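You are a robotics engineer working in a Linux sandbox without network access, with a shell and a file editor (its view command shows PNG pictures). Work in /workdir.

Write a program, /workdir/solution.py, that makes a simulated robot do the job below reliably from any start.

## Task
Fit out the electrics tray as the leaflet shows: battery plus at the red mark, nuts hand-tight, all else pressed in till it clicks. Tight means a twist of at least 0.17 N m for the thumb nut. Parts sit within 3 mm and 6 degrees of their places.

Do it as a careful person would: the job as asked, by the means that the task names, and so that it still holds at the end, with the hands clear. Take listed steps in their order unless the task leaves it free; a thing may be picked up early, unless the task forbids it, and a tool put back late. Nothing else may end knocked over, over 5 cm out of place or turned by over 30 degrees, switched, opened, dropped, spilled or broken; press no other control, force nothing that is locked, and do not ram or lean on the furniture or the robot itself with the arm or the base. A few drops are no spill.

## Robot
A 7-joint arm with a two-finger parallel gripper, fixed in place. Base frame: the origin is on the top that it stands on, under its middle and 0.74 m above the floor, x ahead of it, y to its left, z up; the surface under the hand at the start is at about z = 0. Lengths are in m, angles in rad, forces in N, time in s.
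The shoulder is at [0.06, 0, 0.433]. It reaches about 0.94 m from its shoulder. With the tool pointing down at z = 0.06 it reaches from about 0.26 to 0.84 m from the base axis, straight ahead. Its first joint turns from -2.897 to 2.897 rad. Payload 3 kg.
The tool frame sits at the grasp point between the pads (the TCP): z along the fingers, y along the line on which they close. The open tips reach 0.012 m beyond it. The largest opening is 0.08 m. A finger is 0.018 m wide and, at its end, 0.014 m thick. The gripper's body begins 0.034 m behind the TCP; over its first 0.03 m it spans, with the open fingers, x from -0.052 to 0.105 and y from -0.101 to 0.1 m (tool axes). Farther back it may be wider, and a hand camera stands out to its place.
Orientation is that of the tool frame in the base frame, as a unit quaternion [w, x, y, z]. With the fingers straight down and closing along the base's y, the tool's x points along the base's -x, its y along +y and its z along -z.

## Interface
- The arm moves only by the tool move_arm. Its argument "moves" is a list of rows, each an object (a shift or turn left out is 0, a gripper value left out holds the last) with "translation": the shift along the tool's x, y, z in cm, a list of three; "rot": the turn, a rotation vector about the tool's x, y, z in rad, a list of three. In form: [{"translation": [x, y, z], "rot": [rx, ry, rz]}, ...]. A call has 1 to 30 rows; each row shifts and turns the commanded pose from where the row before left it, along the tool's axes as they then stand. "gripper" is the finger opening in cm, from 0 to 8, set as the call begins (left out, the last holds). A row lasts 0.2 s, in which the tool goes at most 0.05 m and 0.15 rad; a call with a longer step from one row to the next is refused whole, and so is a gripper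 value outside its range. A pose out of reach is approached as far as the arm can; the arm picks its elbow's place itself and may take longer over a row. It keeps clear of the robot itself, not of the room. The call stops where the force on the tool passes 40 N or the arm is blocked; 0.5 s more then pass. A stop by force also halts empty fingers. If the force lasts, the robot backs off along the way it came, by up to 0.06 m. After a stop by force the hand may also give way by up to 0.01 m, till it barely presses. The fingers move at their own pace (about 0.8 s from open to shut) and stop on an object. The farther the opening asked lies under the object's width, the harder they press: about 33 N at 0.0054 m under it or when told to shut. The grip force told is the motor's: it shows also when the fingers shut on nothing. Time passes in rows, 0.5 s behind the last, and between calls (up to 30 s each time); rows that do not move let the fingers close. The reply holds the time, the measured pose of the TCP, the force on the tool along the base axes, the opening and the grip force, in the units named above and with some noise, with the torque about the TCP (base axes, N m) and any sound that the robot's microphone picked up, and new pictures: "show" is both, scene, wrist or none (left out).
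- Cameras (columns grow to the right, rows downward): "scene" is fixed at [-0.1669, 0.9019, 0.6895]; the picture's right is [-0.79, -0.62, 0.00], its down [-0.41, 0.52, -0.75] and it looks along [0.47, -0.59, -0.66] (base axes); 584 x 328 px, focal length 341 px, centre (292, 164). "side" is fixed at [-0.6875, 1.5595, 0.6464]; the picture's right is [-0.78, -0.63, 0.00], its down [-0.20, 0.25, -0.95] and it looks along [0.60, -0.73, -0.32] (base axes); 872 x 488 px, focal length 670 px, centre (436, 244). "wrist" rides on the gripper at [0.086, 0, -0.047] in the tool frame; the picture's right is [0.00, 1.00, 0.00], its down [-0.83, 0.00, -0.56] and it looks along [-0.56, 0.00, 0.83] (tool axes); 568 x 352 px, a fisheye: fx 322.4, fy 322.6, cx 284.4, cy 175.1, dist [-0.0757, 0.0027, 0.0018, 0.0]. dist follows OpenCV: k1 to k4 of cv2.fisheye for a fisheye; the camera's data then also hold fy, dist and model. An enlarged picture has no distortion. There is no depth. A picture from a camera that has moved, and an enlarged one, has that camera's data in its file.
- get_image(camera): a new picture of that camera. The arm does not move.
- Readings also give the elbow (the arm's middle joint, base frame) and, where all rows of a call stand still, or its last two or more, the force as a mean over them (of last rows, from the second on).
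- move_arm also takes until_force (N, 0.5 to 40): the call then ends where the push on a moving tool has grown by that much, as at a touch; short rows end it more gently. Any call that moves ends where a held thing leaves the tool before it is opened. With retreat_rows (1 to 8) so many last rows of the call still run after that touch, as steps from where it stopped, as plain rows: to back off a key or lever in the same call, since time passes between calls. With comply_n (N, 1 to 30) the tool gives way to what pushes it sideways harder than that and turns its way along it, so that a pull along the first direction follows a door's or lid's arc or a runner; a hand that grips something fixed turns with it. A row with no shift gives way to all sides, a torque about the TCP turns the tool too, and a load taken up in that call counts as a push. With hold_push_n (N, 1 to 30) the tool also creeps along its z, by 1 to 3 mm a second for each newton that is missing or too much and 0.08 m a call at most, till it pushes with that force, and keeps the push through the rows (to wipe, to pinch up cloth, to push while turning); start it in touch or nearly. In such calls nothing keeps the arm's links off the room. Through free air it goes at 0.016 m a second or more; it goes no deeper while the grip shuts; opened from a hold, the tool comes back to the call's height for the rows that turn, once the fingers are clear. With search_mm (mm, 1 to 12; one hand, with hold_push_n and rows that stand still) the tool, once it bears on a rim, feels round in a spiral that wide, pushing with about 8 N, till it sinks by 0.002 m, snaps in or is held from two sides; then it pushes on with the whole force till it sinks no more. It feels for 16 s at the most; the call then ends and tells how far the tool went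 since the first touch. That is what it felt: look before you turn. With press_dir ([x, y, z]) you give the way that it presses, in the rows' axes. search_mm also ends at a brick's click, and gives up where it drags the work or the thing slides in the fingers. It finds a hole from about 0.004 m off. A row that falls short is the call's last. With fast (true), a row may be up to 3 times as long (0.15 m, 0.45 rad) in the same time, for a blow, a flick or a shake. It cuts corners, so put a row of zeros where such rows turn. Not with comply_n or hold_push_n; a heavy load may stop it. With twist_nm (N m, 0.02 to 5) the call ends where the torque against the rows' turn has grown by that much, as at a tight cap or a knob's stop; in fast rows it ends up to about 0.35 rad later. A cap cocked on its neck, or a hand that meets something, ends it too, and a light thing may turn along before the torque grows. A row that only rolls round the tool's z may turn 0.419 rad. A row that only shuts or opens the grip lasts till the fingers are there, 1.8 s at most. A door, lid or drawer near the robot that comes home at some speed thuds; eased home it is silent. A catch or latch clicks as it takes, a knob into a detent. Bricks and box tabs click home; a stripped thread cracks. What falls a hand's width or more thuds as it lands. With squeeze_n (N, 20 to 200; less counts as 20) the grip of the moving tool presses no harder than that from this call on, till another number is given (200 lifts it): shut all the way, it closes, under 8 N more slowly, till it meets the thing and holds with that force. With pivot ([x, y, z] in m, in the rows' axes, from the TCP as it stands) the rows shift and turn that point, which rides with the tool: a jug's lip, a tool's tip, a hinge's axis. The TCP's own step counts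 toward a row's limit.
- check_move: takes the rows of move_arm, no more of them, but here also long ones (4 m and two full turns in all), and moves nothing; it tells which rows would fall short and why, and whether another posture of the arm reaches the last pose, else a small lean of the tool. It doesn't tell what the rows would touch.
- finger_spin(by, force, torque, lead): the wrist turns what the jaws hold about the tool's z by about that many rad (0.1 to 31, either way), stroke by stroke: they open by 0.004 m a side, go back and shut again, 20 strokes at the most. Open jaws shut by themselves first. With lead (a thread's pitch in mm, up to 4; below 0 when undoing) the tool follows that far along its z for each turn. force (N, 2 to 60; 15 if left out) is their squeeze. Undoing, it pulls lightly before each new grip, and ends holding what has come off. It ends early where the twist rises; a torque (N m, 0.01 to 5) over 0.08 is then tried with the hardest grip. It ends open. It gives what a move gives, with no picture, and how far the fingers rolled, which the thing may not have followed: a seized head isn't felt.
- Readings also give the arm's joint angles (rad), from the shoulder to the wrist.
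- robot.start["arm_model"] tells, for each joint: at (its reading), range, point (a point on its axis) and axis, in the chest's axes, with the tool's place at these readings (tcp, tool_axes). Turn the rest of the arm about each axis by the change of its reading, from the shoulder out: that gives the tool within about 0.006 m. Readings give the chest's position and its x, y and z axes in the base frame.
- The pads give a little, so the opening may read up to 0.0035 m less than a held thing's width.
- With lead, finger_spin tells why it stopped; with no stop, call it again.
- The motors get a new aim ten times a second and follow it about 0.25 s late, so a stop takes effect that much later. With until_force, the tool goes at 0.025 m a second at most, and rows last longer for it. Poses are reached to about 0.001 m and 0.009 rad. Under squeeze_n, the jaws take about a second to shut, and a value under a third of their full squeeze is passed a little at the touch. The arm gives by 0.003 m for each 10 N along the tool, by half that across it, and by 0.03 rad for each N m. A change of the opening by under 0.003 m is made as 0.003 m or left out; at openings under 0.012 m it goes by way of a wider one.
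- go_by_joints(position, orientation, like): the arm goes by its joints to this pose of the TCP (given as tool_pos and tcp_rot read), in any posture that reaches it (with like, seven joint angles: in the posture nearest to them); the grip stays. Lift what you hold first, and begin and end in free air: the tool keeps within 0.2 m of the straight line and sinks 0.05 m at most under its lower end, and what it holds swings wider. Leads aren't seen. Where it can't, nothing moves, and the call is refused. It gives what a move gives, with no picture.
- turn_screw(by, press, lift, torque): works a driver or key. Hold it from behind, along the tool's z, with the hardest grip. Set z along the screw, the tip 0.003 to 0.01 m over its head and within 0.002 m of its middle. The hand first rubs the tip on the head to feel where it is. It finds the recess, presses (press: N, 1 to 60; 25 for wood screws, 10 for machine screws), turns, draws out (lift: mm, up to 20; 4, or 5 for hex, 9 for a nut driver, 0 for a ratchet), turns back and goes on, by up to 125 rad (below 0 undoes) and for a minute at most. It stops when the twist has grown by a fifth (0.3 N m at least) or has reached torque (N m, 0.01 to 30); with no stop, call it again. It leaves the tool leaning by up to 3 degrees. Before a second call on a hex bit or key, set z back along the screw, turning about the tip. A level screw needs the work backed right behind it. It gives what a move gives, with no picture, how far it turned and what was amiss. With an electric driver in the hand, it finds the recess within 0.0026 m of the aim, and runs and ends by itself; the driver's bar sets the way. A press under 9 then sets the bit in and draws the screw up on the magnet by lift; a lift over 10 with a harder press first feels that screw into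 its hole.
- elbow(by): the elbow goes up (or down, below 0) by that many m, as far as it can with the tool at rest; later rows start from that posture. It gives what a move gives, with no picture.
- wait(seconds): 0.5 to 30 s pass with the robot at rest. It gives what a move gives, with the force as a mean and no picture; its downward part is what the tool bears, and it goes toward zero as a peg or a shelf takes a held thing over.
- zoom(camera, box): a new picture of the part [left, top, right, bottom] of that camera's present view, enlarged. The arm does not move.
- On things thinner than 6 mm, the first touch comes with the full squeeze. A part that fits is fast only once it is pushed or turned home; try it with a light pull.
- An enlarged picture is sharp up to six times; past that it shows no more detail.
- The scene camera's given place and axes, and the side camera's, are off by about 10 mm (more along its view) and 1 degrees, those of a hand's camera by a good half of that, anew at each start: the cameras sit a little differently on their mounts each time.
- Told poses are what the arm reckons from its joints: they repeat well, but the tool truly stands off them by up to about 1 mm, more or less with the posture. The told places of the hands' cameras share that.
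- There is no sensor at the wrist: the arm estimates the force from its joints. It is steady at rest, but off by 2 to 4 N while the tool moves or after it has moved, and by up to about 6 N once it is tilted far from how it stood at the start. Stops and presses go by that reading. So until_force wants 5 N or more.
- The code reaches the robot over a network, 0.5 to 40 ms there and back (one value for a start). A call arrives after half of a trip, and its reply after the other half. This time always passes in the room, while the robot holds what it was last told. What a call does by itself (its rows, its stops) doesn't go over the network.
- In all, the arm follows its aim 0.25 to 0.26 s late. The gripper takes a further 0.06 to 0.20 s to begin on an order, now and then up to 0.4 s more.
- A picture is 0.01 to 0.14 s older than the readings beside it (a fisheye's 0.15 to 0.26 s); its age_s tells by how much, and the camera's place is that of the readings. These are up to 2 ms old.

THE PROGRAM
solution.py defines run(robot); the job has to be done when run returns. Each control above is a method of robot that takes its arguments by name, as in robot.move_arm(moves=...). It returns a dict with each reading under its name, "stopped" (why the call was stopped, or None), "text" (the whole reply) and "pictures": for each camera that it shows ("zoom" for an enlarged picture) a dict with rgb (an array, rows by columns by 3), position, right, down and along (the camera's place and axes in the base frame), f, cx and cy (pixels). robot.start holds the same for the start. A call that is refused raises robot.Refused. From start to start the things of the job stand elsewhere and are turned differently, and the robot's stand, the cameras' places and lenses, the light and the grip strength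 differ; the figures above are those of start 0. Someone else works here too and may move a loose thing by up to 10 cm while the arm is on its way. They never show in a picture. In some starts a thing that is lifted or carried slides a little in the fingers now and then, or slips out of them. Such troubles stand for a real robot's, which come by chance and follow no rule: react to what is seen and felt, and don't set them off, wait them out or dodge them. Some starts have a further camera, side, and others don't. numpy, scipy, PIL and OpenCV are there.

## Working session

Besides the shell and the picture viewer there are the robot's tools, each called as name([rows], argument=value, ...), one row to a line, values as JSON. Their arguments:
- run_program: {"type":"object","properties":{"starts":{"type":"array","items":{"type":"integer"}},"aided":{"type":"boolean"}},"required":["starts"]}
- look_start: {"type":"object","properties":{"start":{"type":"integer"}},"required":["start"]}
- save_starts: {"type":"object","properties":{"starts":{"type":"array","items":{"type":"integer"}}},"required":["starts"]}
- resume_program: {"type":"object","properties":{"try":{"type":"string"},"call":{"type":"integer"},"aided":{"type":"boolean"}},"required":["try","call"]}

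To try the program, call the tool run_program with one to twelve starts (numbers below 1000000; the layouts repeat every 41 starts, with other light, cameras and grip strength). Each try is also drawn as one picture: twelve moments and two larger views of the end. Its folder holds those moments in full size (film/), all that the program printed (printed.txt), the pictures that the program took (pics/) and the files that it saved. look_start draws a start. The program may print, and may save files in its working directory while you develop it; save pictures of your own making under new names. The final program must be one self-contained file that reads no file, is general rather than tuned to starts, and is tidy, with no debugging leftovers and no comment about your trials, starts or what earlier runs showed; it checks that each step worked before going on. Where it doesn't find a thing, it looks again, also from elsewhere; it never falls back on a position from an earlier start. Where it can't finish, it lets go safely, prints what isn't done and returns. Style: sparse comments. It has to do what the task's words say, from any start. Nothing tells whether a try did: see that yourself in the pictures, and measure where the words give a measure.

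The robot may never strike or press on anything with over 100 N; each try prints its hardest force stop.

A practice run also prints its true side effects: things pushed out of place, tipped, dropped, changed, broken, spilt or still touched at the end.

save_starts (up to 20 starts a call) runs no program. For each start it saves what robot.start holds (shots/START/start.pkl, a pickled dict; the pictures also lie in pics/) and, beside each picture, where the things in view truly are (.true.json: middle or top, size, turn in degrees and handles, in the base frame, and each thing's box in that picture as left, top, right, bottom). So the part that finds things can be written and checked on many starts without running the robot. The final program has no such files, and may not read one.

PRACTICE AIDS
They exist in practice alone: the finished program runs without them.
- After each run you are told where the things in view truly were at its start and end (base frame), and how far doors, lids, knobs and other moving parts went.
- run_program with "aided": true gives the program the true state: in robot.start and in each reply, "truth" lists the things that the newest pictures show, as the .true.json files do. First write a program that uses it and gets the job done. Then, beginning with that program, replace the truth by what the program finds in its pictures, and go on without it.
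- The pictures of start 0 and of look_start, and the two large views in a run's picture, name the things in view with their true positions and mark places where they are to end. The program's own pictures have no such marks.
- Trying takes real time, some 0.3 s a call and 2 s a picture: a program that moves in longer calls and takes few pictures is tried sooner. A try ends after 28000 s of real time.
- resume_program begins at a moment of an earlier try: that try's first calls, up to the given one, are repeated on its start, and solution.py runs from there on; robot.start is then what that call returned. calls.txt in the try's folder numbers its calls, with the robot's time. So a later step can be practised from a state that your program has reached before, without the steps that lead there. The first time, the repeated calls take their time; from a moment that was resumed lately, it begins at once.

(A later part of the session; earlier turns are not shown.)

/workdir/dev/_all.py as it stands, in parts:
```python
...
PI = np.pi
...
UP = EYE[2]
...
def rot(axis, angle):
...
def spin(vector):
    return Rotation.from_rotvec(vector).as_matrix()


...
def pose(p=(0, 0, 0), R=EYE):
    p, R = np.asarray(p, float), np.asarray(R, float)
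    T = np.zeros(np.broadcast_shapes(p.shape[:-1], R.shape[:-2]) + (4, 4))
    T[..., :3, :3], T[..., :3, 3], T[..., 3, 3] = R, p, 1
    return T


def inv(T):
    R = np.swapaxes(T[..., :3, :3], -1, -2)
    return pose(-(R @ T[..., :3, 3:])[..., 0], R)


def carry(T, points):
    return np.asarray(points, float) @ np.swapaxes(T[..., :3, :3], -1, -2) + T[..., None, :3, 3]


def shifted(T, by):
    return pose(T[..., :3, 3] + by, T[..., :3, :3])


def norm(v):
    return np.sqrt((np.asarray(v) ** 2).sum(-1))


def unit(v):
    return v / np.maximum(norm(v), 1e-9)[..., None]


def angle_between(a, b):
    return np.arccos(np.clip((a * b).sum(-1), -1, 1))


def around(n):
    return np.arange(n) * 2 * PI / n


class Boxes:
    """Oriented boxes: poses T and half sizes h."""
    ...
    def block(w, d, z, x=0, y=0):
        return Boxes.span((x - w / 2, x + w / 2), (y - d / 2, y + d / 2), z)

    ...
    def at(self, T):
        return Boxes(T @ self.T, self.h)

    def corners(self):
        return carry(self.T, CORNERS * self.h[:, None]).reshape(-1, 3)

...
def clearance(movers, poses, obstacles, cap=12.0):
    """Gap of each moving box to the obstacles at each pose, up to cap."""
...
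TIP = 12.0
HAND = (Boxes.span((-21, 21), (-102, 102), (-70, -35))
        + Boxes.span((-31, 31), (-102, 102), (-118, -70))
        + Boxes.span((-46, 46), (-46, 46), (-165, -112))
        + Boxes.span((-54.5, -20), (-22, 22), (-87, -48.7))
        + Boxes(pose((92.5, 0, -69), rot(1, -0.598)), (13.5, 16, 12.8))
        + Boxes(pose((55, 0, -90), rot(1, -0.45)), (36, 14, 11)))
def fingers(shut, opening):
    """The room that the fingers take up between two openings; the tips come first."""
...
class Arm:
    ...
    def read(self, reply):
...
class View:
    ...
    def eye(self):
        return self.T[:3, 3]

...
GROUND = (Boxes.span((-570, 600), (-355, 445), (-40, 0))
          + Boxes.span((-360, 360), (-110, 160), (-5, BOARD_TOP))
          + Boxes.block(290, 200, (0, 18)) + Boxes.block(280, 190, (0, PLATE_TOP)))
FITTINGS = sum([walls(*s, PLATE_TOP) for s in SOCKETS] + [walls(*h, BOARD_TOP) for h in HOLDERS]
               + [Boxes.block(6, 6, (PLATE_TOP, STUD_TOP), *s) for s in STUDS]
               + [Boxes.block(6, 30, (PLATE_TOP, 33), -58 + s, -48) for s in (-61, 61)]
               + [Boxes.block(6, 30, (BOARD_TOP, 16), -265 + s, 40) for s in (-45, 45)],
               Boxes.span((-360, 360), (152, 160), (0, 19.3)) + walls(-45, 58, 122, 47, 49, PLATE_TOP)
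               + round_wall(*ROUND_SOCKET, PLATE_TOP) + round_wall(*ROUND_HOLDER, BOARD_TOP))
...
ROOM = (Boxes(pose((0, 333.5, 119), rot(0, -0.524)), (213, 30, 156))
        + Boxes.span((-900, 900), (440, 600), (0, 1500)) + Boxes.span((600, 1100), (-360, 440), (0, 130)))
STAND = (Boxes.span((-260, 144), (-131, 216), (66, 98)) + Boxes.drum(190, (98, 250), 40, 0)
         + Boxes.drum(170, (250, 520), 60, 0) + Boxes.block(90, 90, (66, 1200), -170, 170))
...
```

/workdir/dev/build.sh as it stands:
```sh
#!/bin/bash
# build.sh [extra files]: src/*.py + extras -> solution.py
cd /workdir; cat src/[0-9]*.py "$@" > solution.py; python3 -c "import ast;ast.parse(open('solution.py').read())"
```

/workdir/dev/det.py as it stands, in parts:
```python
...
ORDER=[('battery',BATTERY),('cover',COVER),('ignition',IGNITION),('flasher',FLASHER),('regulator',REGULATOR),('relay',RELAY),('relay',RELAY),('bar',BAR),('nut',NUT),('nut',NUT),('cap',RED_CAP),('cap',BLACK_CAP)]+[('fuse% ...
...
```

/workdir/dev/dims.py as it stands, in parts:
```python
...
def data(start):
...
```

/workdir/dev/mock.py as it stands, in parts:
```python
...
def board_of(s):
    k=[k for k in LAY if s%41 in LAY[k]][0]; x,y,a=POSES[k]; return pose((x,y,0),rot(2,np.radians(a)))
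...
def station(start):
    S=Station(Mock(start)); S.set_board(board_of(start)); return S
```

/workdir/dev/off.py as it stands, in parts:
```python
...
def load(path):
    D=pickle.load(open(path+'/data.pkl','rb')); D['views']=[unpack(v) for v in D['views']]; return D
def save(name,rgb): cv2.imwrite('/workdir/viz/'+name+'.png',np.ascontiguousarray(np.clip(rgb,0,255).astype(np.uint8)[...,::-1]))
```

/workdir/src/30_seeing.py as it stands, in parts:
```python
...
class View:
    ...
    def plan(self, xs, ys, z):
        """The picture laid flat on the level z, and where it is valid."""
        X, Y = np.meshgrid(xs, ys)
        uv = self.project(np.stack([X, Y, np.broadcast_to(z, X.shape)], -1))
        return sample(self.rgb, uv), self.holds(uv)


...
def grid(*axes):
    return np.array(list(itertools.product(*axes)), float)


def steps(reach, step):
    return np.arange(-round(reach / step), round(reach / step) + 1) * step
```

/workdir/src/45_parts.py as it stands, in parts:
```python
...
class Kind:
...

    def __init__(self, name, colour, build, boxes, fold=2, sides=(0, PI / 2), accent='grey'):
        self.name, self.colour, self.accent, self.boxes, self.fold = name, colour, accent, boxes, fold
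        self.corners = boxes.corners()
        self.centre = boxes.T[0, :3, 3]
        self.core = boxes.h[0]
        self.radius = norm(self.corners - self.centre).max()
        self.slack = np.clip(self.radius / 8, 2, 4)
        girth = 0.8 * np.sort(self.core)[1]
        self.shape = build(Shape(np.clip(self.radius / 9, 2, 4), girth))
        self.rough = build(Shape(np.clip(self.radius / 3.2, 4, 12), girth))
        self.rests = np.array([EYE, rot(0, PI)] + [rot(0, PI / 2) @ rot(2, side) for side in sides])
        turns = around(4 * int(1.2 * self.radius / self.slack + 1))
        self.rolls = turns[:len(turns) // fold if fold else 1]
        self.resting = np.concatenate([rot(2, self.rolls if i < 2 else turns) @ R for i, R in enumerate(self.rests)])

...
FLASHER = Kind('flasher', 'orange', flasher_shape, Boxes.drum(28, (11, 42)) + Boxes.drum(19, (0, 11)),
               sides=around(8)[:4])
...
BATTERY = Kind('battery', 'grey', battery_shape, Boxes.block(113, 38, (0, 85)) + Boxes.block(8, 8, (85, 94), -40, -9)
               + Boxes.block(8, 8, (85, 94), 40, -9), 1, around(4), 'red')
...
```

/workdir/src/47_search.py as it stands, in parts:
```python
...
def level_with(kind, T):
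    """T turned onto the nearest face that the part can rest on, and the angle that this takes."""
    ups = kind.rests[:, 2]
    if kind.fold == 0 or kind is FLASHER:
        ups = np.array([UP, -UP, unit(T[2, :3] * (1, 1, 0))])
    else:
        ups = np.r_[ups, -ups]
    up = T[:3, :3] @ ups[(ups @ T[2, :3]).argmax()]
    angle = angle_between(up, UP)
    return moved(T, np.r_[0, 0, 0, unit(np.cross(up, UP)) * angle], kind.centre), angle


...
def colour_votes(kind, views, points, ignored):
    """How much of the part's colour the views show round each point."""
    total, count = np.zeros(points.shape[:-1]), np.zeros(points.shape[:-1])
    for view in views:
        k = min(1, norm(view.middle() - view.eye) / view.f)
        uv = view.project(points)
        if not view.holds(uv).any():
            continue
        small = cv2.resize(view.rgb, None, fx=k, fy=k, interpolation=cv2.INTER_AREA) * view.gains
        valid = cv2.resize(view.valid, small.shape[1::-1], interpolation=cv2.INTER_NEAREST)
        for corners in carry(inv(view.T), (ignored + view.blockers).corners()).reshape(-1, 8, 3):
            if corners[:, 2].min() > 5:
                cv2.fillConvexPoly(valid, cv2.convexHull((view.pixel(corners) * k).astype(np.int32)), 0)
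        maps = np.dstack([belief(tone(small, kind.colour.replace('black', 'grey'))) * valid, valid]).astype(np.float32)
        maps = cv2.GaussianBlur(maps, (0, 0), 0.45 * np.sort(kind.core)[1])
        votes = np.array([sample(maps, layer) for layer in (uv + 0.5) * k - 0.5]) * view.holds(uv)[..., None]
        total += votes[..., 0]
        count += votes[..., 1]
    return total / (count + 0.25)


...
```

View /workdir/start0/pics/000_scene.png

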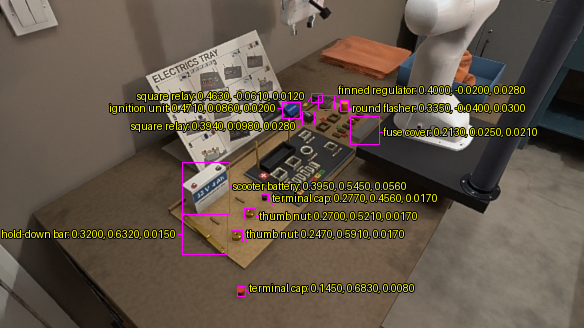

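```bash
cd /workdir; cat dev/exp_jobs.py | head -150; cat dev/lib0.py | head -120
```

```text
import numpy as np, cv2, pickle
from scipy.spatial.transform import Rotation as Rot
def quat_R(q): return Rot.from_quat([q[1],q[2],q[3],q[0]]).as_matrix()
def R_quat(R):
    q=Rot.from_matrix(R).as_quat(); return [float(q[3]),float(q[0]),float(q[1]),float(q[2])]
def Rz(a): return Rot.from_rotvec([0,0,a]).as_matrix()
def Ry(a): return Rot.from_rotvec([0,a,0]).as_matrix()
def Rx(a): return Rot.from_rotvec([a,0,0]).as_matrix()
DOWN=np.diag([-1.,1,-1])
class Arm:
    def __init__(s,robot):
        s.r=robot; s.last=robot.start
        s.p=np.array(robot.start['tool_pos']); s.R=quat_R(robot.start['tcp_rot'])
    def rows(s,p,R,step=0.045,turn=0.14):
        p=np.array(p,float)
        rv=Rot.from_matrix(s.R.T@R).as_rotvec()
        n=int(max(1,np.ceil(np.linalg.norm(p-s.p)/step),np.ceil(np.linalg.norm(rv)/turn)))
        out=[];Rc=s.R
        for i in range(n):
            out.append({'translation':(Rc.T@(p-s.p)/n*100).tolist(),'rot':(rv/n).tolist()})
            Rc=Rc@Rot.from_rotvec(rv/n).as_matrix()
        return out
    def go(s,p,R=None,**k):
        R=s.R if R is None else R
        rows=s.rows(p,R,**{a:k.pop(a) for a in('step','turn') if a in k})
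        while rows:
            r=s.r.move_arm(moves=rows[:30],**k); rows=rows[30:]
        s.p=np.array(p,float); s.R=R; s.last=r
        print('go',np.round(p,4),r['tool_pos'],r['stopped'],r['joint angles'])
        return r
def save(name,pic):
    pickle.dump(pic,open(name+'.pkl','wb'))
def project(pic,P):
    P=np.atleast_2d(P)-pic['position']
    x,y,z=P@pic['right'],P@pic['down'],P@pic['along']
    if pic.get('model')=='fisheye':
        r=np.hypot(x,y); th=np.arctan2(r,z); k=pic['dist']
        d=th*(1+k[0]*th**2+k[1]*th**4+k[2]*th**6+k[3]*th**8)/np.maximum(r,1e-9)
        return np.c_[pic['f']*x*d+pic['cx'],pic['fy']*y*d+pic['cy']]
    return np.c_[pic['f']*x/z+pic['cx'],pic['f']*y/z+pic['cy']]
CAMP=np.array([0.086,0,-0.047]); CAMA=np.array([-0.5627,0,0.8266])
def zoom_at(robot,pic,P,half):
    u,v=project(pic,P)[0]
    u=np.clip(u,half,568-half); v=np.clip(v,half,352-half)
    return robot.zoom(camera='wrist',box=[int(u-half),int(v-half),int(u+half),int(v+half)])
def rot(axis, a):
    a = np.asarray(a, float); R = np.zeros(a.shape + (3, 3))
    i, j = (axis + 1) % 3, (axis + 2) % 3
    R[..., axis, axis] = 1; R[..., i, i] = R[..., j, j] = np.cos(a)
    R[..., j, i] = np.sin(a); R[..., i, j] = -np.sin(a)
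    return R
class Kin:
    S = np.array([0.06, 0, 0.433]); UP = np.array([0.0825, 0, 0.316]); FORE = np.array([-0.0825, 0, 0.384]); HAND = np.array([-0.088, 0, 0.207])
    def __init__(s, start):
        s.lo, s.hi = np.array(start['arm_model']['range']).T if 'arm_model' in start else np.array([[-2.86234, 2.86234], [-1.72788, 1.72788], [-2.86234, 2.86234], [0.10472, 3.03687], [-2.86234, 2.86234], [-0.57596, 3.12414], [-3.64774, 2.07694]]).T
    def fk(s, q):
        q = np.moveaxis(np.asarray(q), -1, 0)
        R3 = rot(2, q[0]) @ rot(1, q[1]) @ rot(2, q[2]); R4 = R3 @ rot(1, q[3]); R5 = R4 @ rot(2, q[4]); R6 = R5 @ rot(1, q[5])
        E = s.S + R3 @ s.UP; W = E + R4 @ s.FORE
        return W + R6 @ s.HAND, R6 @ rot(2, q[6])
    def all(s, p, R):
        q7 = np.linspace(s.lo[6], s.hi[6], 240)
        R6 = R @ rot(2, -q7); v = p - R6 @ s.HAND - s.S
        a, b = np.linalg.norm(s.UP), np.linalg.norm(s.FORE)
        with np.errstate(invalid='ignore'):
            q4 = np.arccos(((v * v).sum(1) - a * a - b * b) / (2 * a * b)) + np.arccos(s.UP @ s.FORE / a / b)
            w = rot(1, -q4) @ s.UP + s.FORE; v6 = np.einsum('nji,nj->ni', R6, v)
            q5 = np.arcsin(-v6[:, 1] / w[:, 0])
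        q5 = np.stack([q5, np.sign(q5) * np.pi - q5])
        q6 = (np.arctan2(w[:, 0] * np.cos(q5), w[:, 2]) - np.arctan2(v6[:, 0], v6[:, 2]) + 2) % (2 * np.pi) - 2
        R3 = R6 @ rot(1, -q6) @ rot(2, -q5) @ rot(1, -q4)
        k = np.array([1, -1])[:, None, None]
        q = np.stack(np.broadcast_arrays(np.arctan2(k * R3[..., 1, 2], k * R3[..., 0, 2]), k * np.arccos(np.clip(R3[..., 2, 2], -1, 1)), np.arctan2(k * R3[..., 2, 1], -k * R3[..., 2, 0]), q4, q5, q6, q7), -1).reshape(-1, 7)
        return q[((q > s.lo) & (q < s.hi)).all(1)]
    def ik(s, p, R):
        q = s.all(p, R)
        if not len(q): return np.zeros((1,7)), 99
        m = np.minimum(q - s.lo, s.hi - q)
        c = 0.3*q[:, 2] ** 2 + (np.sin(q[:,1])*np.sin(q[:,2]))**2 + 0.05 * q[:, 4] ** 2 + 20 * (np.maximum(0.25 - m, 0) ** 2).sum(1)
        return q[[c.argmin()]], c.min()
class Arm:
    def __init__(s,robot):
        s.r=robot; s.k=Kin(robot.start); s.take(robot.start); s.p,s.R=s.mp,s.mR; s.v=True
    def take(s,r):
        s.last=r; s.mp=np.array(r['tool_pos']); s.mR=quat_R(r['tcp_rot']); s.q=np.array(r['joint angles'])
    def say(s,tag,r):
        known=('t','tool_pos','tcp_rot','ft_force','wrist_torque','grip_width','finger_force','joint angles','elbow','chest position','chest axes','joints allow','mean force','stops so far')
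        ex=[l for l in r['text'].split('\n') if not l.startswith(known)]
        s.v and print(tag,'t',r['t'],np.round(s.mp*1000,1).tolist(),'err',np.round((s.mp-s.p)*1000,1).tolist(),round(float(np.linalg.norm(Rot.from_matrix(s.R.T@s.mR).as_rotvec())),3),'F',r['ft_force'],'g',r['grip_width'],r['finger_force'],[e[:110] for e in ex] or '')
    def rows(s,p,R,step=0.045,turn=0.14):
        p=np.array(p,float)
        rv=Rot.from_matrix(s.R.T@R).as_rotvec()
        n=int(max(1,np.ceil(np.linalg.norm(p-s.p)/step),np.ceil(np.linalg.norm(rv)/turn)))
        out=[];Rc=s.R
        for i in range(n):
            out.append({'translation':(Rc.T@(p-s.p)/n*100).tolist(),'rot':(rv/n).tolist()})
            Rc=Rc@Rot.from_rotvec(rv/n).as_matrix()
        return out
    def go(s,p,R=None,**k):
        R=s.R if R is None else R
        rows=s.rows(p,R,**{a:k.pop(a) for a in('step','turn') if a in k})
        r=s.r.move_arm(moves=rows,**k)
        s.p=np.array(p,float); s.R=R; s.take(r); s.say('go',r)
        if r['stopped'] or 'commanded pose' in r['text']: s.p,s.R=s.mp,s.mR
        return r
    def grip(s,g,**k):
        r=s.r.move_arm(moves=[{}],gripper=g,**k); s.take(r); s.say('grip',r); return r
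    def jump(s,p,R):
        q,e=s.k.ik(np.array(p,float),R)
        try: r=s.r.go_by_joints(position=[float(x) for x in p],orientation=R_quat(R),like=q[0].tolist())
        except s.r.Refused as x: print('refused',x,q,e); return
        s.p=np.array(p,float); s.R=R; s.take(r); s.say('jump',r)
        return r
    def snap(s,P=None,half=60):
        pic=getattr(s,'pic',None)
        if P is None: P=s.mp
        c=s.mR.T@(np.array(P)-s.mp)
        u,v=project(dict(position=CAMP,right=np.array([0,1,0.]),down=np.array([-0.8266,0,-0.5627]),along=CAMA,f=322.4,fy=322.4,cx=284,cy=175,dist=[-0.0757,0.0027,0.0018,0],model='fisheye'),c)[0]
        u=np.clip(u,half,568-half); v=np.clip(v,half,352-half)
        return s.r.zoom(camera='wrist',box=[int(u-half),int(v-half),int(u+half),int(v+half)])
    def far(s,P,half=40,cam='side'):
        pic=s.r.start['pictures'][cam];u,v=project(pic,P)[0];H,W=pic['rgb'].shape[:2]
        u=np.clip(u,half*1.8,W-half*1.8); v=np.clip(v,half,H-half)
        return s.r.zoom(camera=cam,box=[int(u-half*1.8),int(v-half),int(u+half*1.8),int(v+half)])
def truth(r,name): return [(t['centre'],t['yaw'],t['tilt'],t['foot_top_z']) for t in r['truth'] if name in t['name']]
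O=np.array([0.2839,0.3787,0]);RB=Rz(-np.pi/2)
def B(*p): return O+RB@np.array(p)/1000
def mk(run): pass
import time
def run(robot):
    A=Arm(robot); A.v=False
    def tr(P,name,half=70):
        z=A.snap(P,half=half); t=[t for t in z['truth'] if name in t['name']]
        t=min(t,key=lambda t:np.linalg.norm(np.array(t['centre'])-P)) if t else None
        print('  ',name,t and (t['centre'],t['yaw'],t['tilt'],t['foot_top_z']),np.round(P,4))
    def up(z=0.15): A.go([*A.p[:2],z])
    def to(P,yaw):
        up(); R=RB@Rz(yaw)@DOWN
        if not A.jump([P[0],P[1],0.15],R): A.go([P[0],P[1],0.15],R)
    def press(X,Y,top,name,n=9):
        A.go(B(X,Y,top+35)); tr(B(X,Y,top-5),name); A.grip(0); A.go(B(X,Y,top+12+6),step=0.01); out=[]
        for h in range(n+5):
            r=A.go(B(X,Y,top+12+4-h*1.2)); out.append('%.1f:%.0f%s'%(A.mp[2]*1000-12-top,r['ft_force'][2],'*'+r['text'].split('heard:')[1].split('\n')[0] if 'heard' in r['text'] else ''))
            if r['ft_force'][2]>25: break
        print('  ',*out); A.go(B(X,Y,top+35)); tr(B(X,Y,top-5),name)
    def job(name,H,w,hh,g,S,y0,y1,stand=None):
        print(name)
        to(B(*H,0),y0); A.grip(w+1.2); z=9+hh+12-g; A.go(B(*H,z+25)); A.go(B(*H,z),step=0.01); A.grip(0)
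        if stand:
            to(B(*stand,0),y0); A.go(B(*stand,z+10)); A.go(B(*stand,z+0.3),step=0.003); A.grip(w+1.2); A.go(B(*stand,z+30)); robot.wait(seconds=3); tr(B(*stand,15),name)
import numpy as np, cv2, pickle
from scipy.spatial.transform import Rotation as Rot
def quat_R(q): return Rot.from_quat([q[1],q[2],q[3],q[0]]).as_matrix()
def R_quat(R):
    q=Rot.from_matrix(R).as_quat(); return [float(q[3]),float(q[0]),float(q[1]),float(q[2])]
def Rz(a): return Rot.from_rotvec([0,0,a]).as_matrix()
def Ry(a): return Rot.from_rotvec([0,a,0]).as_matrix()
def Rx(a): return Rot.from_rotvec([a,0,0]).as_matrix()
DOWN=np.diag([-1.,1,-1])
class Arm:
    def __init__(s,robot):
        s.r=robot; s.last=robot.start
        s.p=np.array(robot.start['tool_pos']); s.R=quat_R(robot.start['tcp_rot'])
    def rows(s,p,R,step=0.045,turn=0.14):
        p=np.array(p,float)
        rv=Rot.from_matrix(s.R.T@R).as_rotvec()
        n=int(max(1,np.ceil(np.linalg.norm(p-s.p)/step),np.ceil(np.linalg.norm(rv)/turn)))
        out=[];Rc=s.R
        for i in range(n):
            out.append({'translation':(Rc.T@(p-s.p)/n*100).tolist(),'rot':(rv/n).tolist()})
            Rc=Rc@Rot.from_rotvec(rv/n).as_matrix()
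        return out
    def go(s,p,R=None,**k):
        R=s.R if R is None else R
        rows=s.rows(p,R,**{a:k.pop(a) for a in('step','turn') if a in k})
        while rows:
            r=s.r.move_arm(moves=rows[:30],**k); rows=rows[30:]
        s.p=np.array(p,float); s.R=R; s.last=r
        print('go',np.round(p,4),r['tool_pos'],r['stopped'],r['joint angles'])
        return r
def save(name,pic):
    pickle.dump(pic,open(name+'.pkl','wb'))
def project(pic,P):
    P=np.atleast_2d(P)-pic['position']
    x,y,z=P@pic['right'],P@pic['down'],P@pic['along']
    if pic.get('model')=='fisheye':
        r=np.hypot(x,y); th=np.arctan2(r,z); k=pic['dist']
        d=th*(1+k[0]*th**2+k[1]*th**4+k[2]*th**6+k[3]*th**8)/np.maximum(r,1e-9)
        return np.c_[pic['f']*x*d+pic['cx'],pic['fy']*y*d+pic['cy']]
    return np.c_[pic['f']*x/z+pic['cx'],pic['f']*y/z+pic['cy']]
CAMP=np.array([0.086,0,-0.047]); CAMA=np.array([-0.5627,0,0.8266])
def zoom_at(robot,pic,P,half):
    u,v=project(pic,P)[0]
    u=np.clip(u,half,568-half); v=np.clip(v,half,352-half)
    return robot.zoom(camera='wrist',box=[int(u-half),int(v-half),int(u+half),int(v+half)])
```

```bash
cd /workdir/dev; export OMP_NUM_THREADS=1 OPENBLAS_NUM_THREADS=1; cat > t16.py <<'E'
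from det import *
ims=[]
for st in map(int,sys.argv[1:]):
    views,tr=data(st)
    xs=np.arange(-460,470,.62); ys=np.arange(220,-200,-.62); tot=0;w=0
    img=np.zeros((len(ys),len(xs),3))
    best=np.full(img.shape[:2],1e9)
    X,Y=np.meshgrid(xs,ys)
    for v in views[4:]:
        rgb,ok=v.plan(xs,ys,12); d=np.hypot(X-v.eye[0],Y-v.eye[1]); m=ok&(d<best); img[m]=rgb[m]*v.gains; best[m]=d[m]
    img=np.clip(img*1.2,0,255).astype(np.uint8)
    c=STAND.at(inv(board_of(st))).corners()[:8]; u=np.c_[(c[:,0]+460)/.62,(220-c[:,1])/.62].astype(np.int32); cv2.polylines(img,[cv2.convexHull(u)],True,(255,255,0),1)
    ims.append(img)
save('a',np.vstack(ims))
E
python3 t16.py 8 22
```

```text
(no output)
```

View /workdir/viz/a.png

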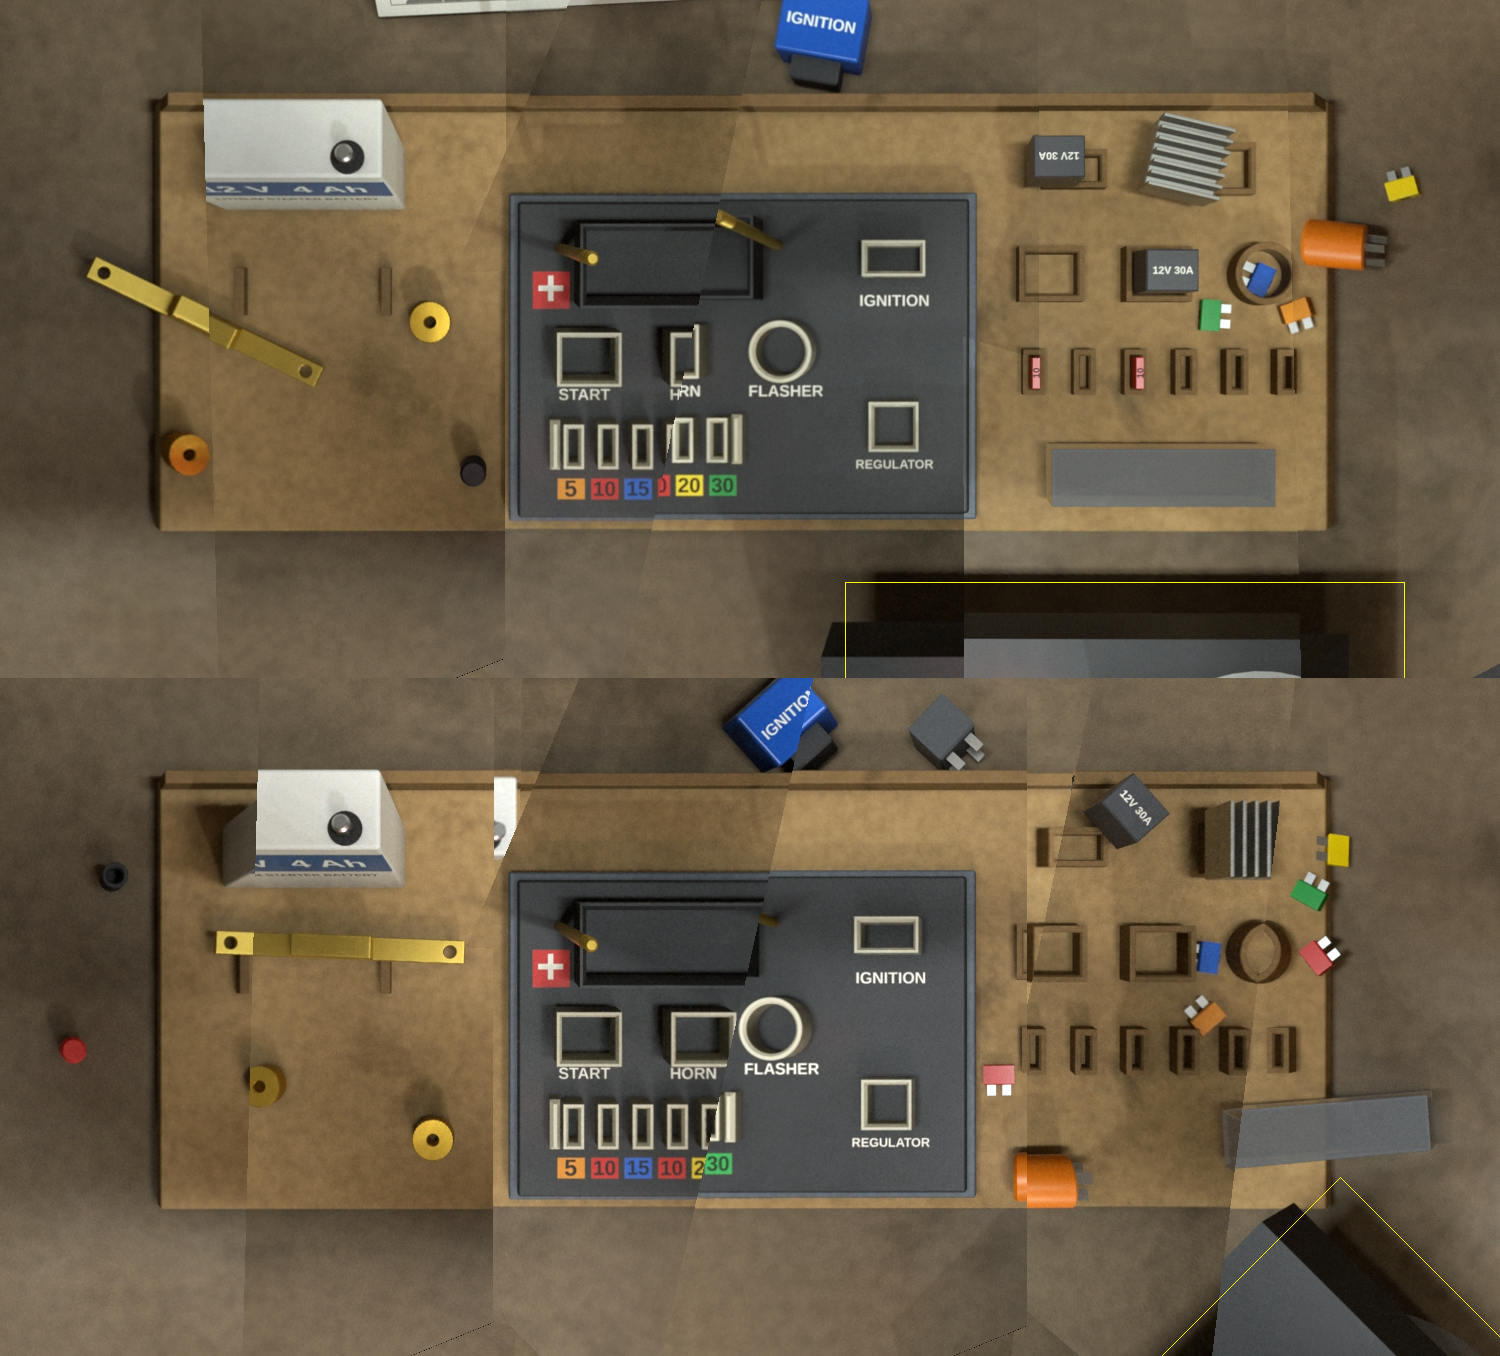

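```bash
cd /workdir
python3 - <<'E'
import re
p='src/45_parts.py'; s=open(p).read()
s=s.replace('''    def __init__(self, name, colour, build, boxes, fold=2, sides=(0, PI / 2), accent='grey'):
        self.name, self.colour, self.accent, self.boxes, self.fold = name, colour, accent, boxes, fold
        self.corners = boxes.corners()
        self.centre = boxes.T[0, :3, 3]
        self.core = boxes.h[0]
''','''    def __init__(self, name, colour, build, boxes, fold=2, sides=(0, PI / 2), accent='grey'):
        self.name, self.colour, self.accent, self.boxes, self.fold = name, colour, accent, boxes, fold
        self.corners = boxes.corners()
        self.centre = boxes.T[0, :3, 3]
        self.core = boxes.h[0]
        self.round = len(boxes.h) >= 4
        if self.round:
            self.core = self.core[[0, 0, 2]]
            rings = boxes.T[::4, 2, 3, None] + np.outer(boxes.h[::4, 2], (-1, 1))
            self.corners = np.concatenate([rot(2, around(24))[:, :, 0] * r + UP * z
                                           for r, zs in zip(boxes.h[::4, 0], rings) for z in zs])
        self.height = self.corners[:, 2].max()
''')
s=s.replace("girth = 0.8 * np.sort(self.core)[1]","girth = 0.8 * np.sort(boxes.h[0])[1]")
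open(p,'w').write(s)
p='src/47_search.py'; s=open(p).read()
s=s.replace("if kind.fold == 0 or kind is FLASHER:","if kind.round:")
s=s.replace("0.45 * np.sort(kind.core)[1]","0.45 * np.sort(kind.boxes.h[0])[1]")
open(p,'w').write(s)
E
cat > src/60_planning.py <<'E'


# ---------------------------------------------------------------- choosing grips

STEP = 3.0
HOVER = 30.0
FLOOR = Boxes.block(2000, 2000, (-40, 0))


def pinches(kind, T, skewed):
    """Lines to close the fingers on: the line, the normal of the faces that it meets, and the skew between them."""
    R = T[:3, :3]
    normals = list(R.T)
    if kind.round:
        level = unit(np.cross(R[:, 2], UP)) if abs(R[2, 2]) < 0.999 else R[:, 0]
        normals = [R[:, 2]] + [spin(R[:, 2] * a) @ level for a in around(24)[:12]]
    if not skewed:
        return [(n, n, 0.0) for n in normals if abs(n[2]) < 0.4]
    lines = []
    for n in normals[:2] if kind.round and abs(R[2, 2]) < 0.8 else normals:
        for turn, roll in grid(steps(0.6, 0.2), steps(0.22, 0.11)):
            line = (rot(2, np.arctan2(n[1], n[0]) + turn) @ rot(1, roll))[:, 0]
            skew = angle_between(line, n)
            if 0.05 < skew < np.clip(14 / kind.radius, 0.25, 0.8) and not (turn and kind.round and abs(R[2, 2]) > 0.8):
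                lines.append((line, n, skew))
    return lines


class Grips:
    """Ways to pinch a part that lies at T. G holds the tool's poses in the part's frame."""
    PAD = grid(np.arange(-8.5, 9), [0], np.arange(-8.5, TIP))

    def __init__(self, kind, T, skewed=False):
        tilts = steps(0.7, 0.35) if skewed else steps(1.05, 0.0875 if kind.radius < 18 and not kind.round else 0.131)
        found = [self.on_line(kind, T, tilts, *pinch) for pinch in pinches(kind, T, skewed)]
        found = [item for item in found if item] or [(np.zeros((0, 4, 4)), [], [], [])]
        self.G, self.width, self.cost, self.flush = (np.concatenate(column) for column in zip(*found))

    def on_line(self, kind, T, tilts, line, normal, skew):
        corners = carry(T, kind.corners)
        reach = corners @ line
        width = np.ptp(reach)
        if width > 68:
            return None
        middle = kind.middle(T)
        middle = middle + line * ((reach.max() + reach.min()) / 2 - middle @ line)
        endwise = abs(normal @ T[:3, 2]) > 0.9
        first = T[:3, 0] if endwise else T[:3, 2]
        plane = np.array([first, np.cross(normal, first)])
        half = abs(plane @ T[:3, :3]) @ kind.core
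        if endwise:
            half = np.minimum(half, np.maximum(abs(kind.corners[kind.corners[:, 2] < 0.1, :2]).max(0), 2.3))
        if kind.round:
            half = 0.8 * half if endwise else np.array([kind.core[2], 3])
        down = unit(line * line[2] - UP)
        side = np.cross(line, down)
        wide, tall = half @ abs(plane @ side), half @ abs(plane[:, 2])
        top = middle[2] + tall
        levels = np.linspace(max(corners[:, 2].min() + 0.7, top - 24), top - 2.2, int(np.clip(2 * tall, 3, 9)))
        offsets = np.unique(np.r_[np.linspace(-1, 1, 7 if skew else 11) * (wide + 7), 0])
        tilt, offset, level = grid(tilts, offsets, levels).T
        z = np.outer(np.cos(tilt), down) + np.outer(np.sin(tilt), side)
        R = np.stack([np.cross(line, z), np.broadcast_to(line, z.shape), z], -1)
        drop = abs(R[:, 2]) @ (9, width / 2 + 15, TIP)
        p = np.outer(offset, side) + np.outer((level + drop - middle[2]) / down[2], down)
        pad = ((plane @ R) @ self.PAD.T + (p @ plane.T)[..., None]).astype(np.float32)
        touch = (abs(pad) < half[:, None]).all(1)
        area = touch.sum(1)
        lever = norm((pad * touch[:, None]).sum(2) / np.maximum(area, 1)[:, None] @ plane * (1, 1, 0.2))
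        ample = min(2.4 * half.prod(), 260)
        cost = (0.45 * np.maximum(ample / np.maximum(area, 1), 1) + lever * (0.25 if kind is BATTERY else 0.04)
                + 0.5 * tilt ** 2 + 3 * abs(line[2]) + 0.7 * endwise + (1.5 + 4 * skew) * (skew > 0))
        keep = area > max(0.16 * ample, 7)
        G = inv(T) @ pose(middle + p[keep], R[keep])
        G = np.r_[G, G @ pose(R=rot(2, PI))]
        return G, np.full(len(G), round(width, 1)), np.tile(cost[keep], 2), np.full(len(G), not skew)


def tightness(gap):
    return np.where(gap > -0.8, 3 / np.clip(gap + 1, 0.2, 6) - 0.5, np.inf)


def passage(P, width, way, obstacles, ground=GROUND, length=HOVER, spare=1.0):
    """The cost of the hand's coming down to the poses P from the directions way, with its fingers just open."""
    cost = np.zeros(len(P))
    way = np.broadcast_to(way, (len(P), 3))
    for w in np.unique(width):
        jaws = fingers(w, w + 2 * spare)
        tips = Boxes(jaws.T[:2], jaws.h[:2])
        index = np.nonzero(np.broadcast_to(width, len(P)) == w)[0]
        gap = np.full(len(index), 5.0)
        stages = [(tips, 0, obstacles, 0), (tips, 0, ground, None), (HAND, 0, obstacles + ground, 2), (jaws, 0, obstacles, 0)]
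        stages += [(jaws, far, obstacles + ground, 0) for far in (4.5, 11, 20) if far < length]
        stages += [(jaws + HAND, far, obstacles + ground, 1) for far in np.arange(length, 8, -15)]
        for movers, far, things, margin in stages:
            gaps = clearance(movers, shifted(P[index], way[index] * far), things, 5 + (margin or 0)).min(1)
            gap = np.where(gaps > 0.2, gap, -1) if margin is None else np.minimum(gap, gaps - margin)
            cost[index] = tightness(gap)
            index, gap = index[gap > -0.8], gap[gap > -0.8]
    return cost


def cheapest(costs, extras, limit=np.inf, budget=6000):
    """The index with the least cost once the extra costs, which are slow to reckon, are added; and that cost."""
    order = np.argsort(costs)[:budget]
    best = None
    for first in range(0, len(order), 300):
        index = order[first:first + 300]
        total = costs[index]
        for extra in extras[:-1]:
            index, total = index[total < limit], total[total < limit]
            total = total + extra(index) if len(index) else total
        for k in np.argsort(total):
            if total[k] >= limit:
                break
            cost = total[k] + extras[-1](index[k])
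            if cost < limit:
                best, limit = index[k], cost
        if costs[order[first]] >= limit:
            break
    return best, limit if best is not None else np.inf
E
cd dev; cat > t17.py <<'E'
from det import *
def world(st):
    return [(ORDER[i][1],d[1]) for i,d in enumerate(pickle.load(open('det_%d.pkl'%st,'rb')))]
for st in map(int,sys.argv[1:]):
    S=station(st); W=world(st); out=[]
    for i,(kind,T) in enumerate(W):
        t0=time.time()
        others=sum([k.boxes.at(t) for j,(k,t) in enumerate(W) if j!=i],Boxes())
        res=[]
        for skew in (False,True):
            g=Grips(kind,T,skew); P=T@g.G
            for obs in (FITTINGS+ROOM+S.stand+others,FITTINGS+ROOM+S.stand):
                c=passage(P,g.width,UP,obs)+g.cost if len(P) else np.array([np.inf])
                res.append(c.min())
                if c.min()<4: break
            if c.min()<4: break
        if res[0]>3: out.append('%d %s t%d %s %.1fs'%(i,ORDER[i][0],np.degrees(np.arccos(T[2,2])),np.round(res,1),time.time()-t0))
    print(st,*out,sep=' | ',flush=True)
E
export OMP_NUM_THREADS=1 OPENBLAS_NUM_THREADS=1; ls det_*; time python3 t17.py 0 8 22
```

```text
det_0.pkl
det_1.pkl
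det_11.pkl
det_12.pkl
det_13.pkl
det_14.pkl
det_15.pkl
det_16.pkl
det_18.pkl
det_19.pkl
det_2.pkl
det_20.pkl
det_21.pkl
det_22.pkl
det_23.pkl
det_24.pkl
det_25.pkl
det_3.pkl
det_4.pkl
det_5.pkl
det_6.pkl
det_7.pkl
det_8.pkl
0 | 1 cover t0 [inf inf inf inf] 0.5s | 12 fuse30 t89 [inf inf 4.8 4.8] 0.2s | 15 fuse10 t89 [inf inf 4.3 4.1] 0.2s
8 | 1 cover t0 [inf inf inf inf] 0.4s | 7 bar t0 [3.6] 0.0s | 13 fuse15 t90 [inf inf inf inf] 0.2s
22 | 1 cover t7 [4.2 3.8] 0.1s | 7 bar t0 [inf 0.6] 0.1s | 17 fuse5 t89 [inf inf 5.3 5.3] 0.2s
real	0m22.492s
user	0m22.103s
sys	0m0.284s
```

```bash
cd /workdir/dev; export OMP_NUM_THREADS=1 OPENBLAS_NUM_THREADS=1; (python3 det.py q 9 10 17 > d1.txt 2>&1 &) ; python3 t17.py 1 2 3 4 5 6 7 11 12 13 14 15 16 18 19 20 21 23 24 25; cat d1.txt; cd ..; dev/build.sh dev/collect.py
```

```text
/workdir/dev/t17.py:17: RuntimeWarning: invalid value encountered in arccos
  if res[0]>3: out.append('%d %s t%d %s %.1fs'%(i,ORDER[i][0],np.degrees(np.arccos(T[2,2])),np.round(res,1),time.time()-t0))
Traceback (most recent call last):
  File "/workdir/dev/t17.py", line 17, in <module>
    if res[0]>3: out.append('%d %s t%d %s %.1fs'%(i,ORDER[i][0],np.degrees(np.arccos(T[2,2])),np.round(res,1),time.time()-t0))
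                            ~~~~~~~~~~~~~~~~~~~~^~~~~~~~~~~~~~~~~~~~~~~~~~~~~~~~~~~~~~~~~~~~~~~~~~~~~~~~~~~~~~~~~~~~~~~~~~~~~
ValueError: cannot convert float NaN to integer
```

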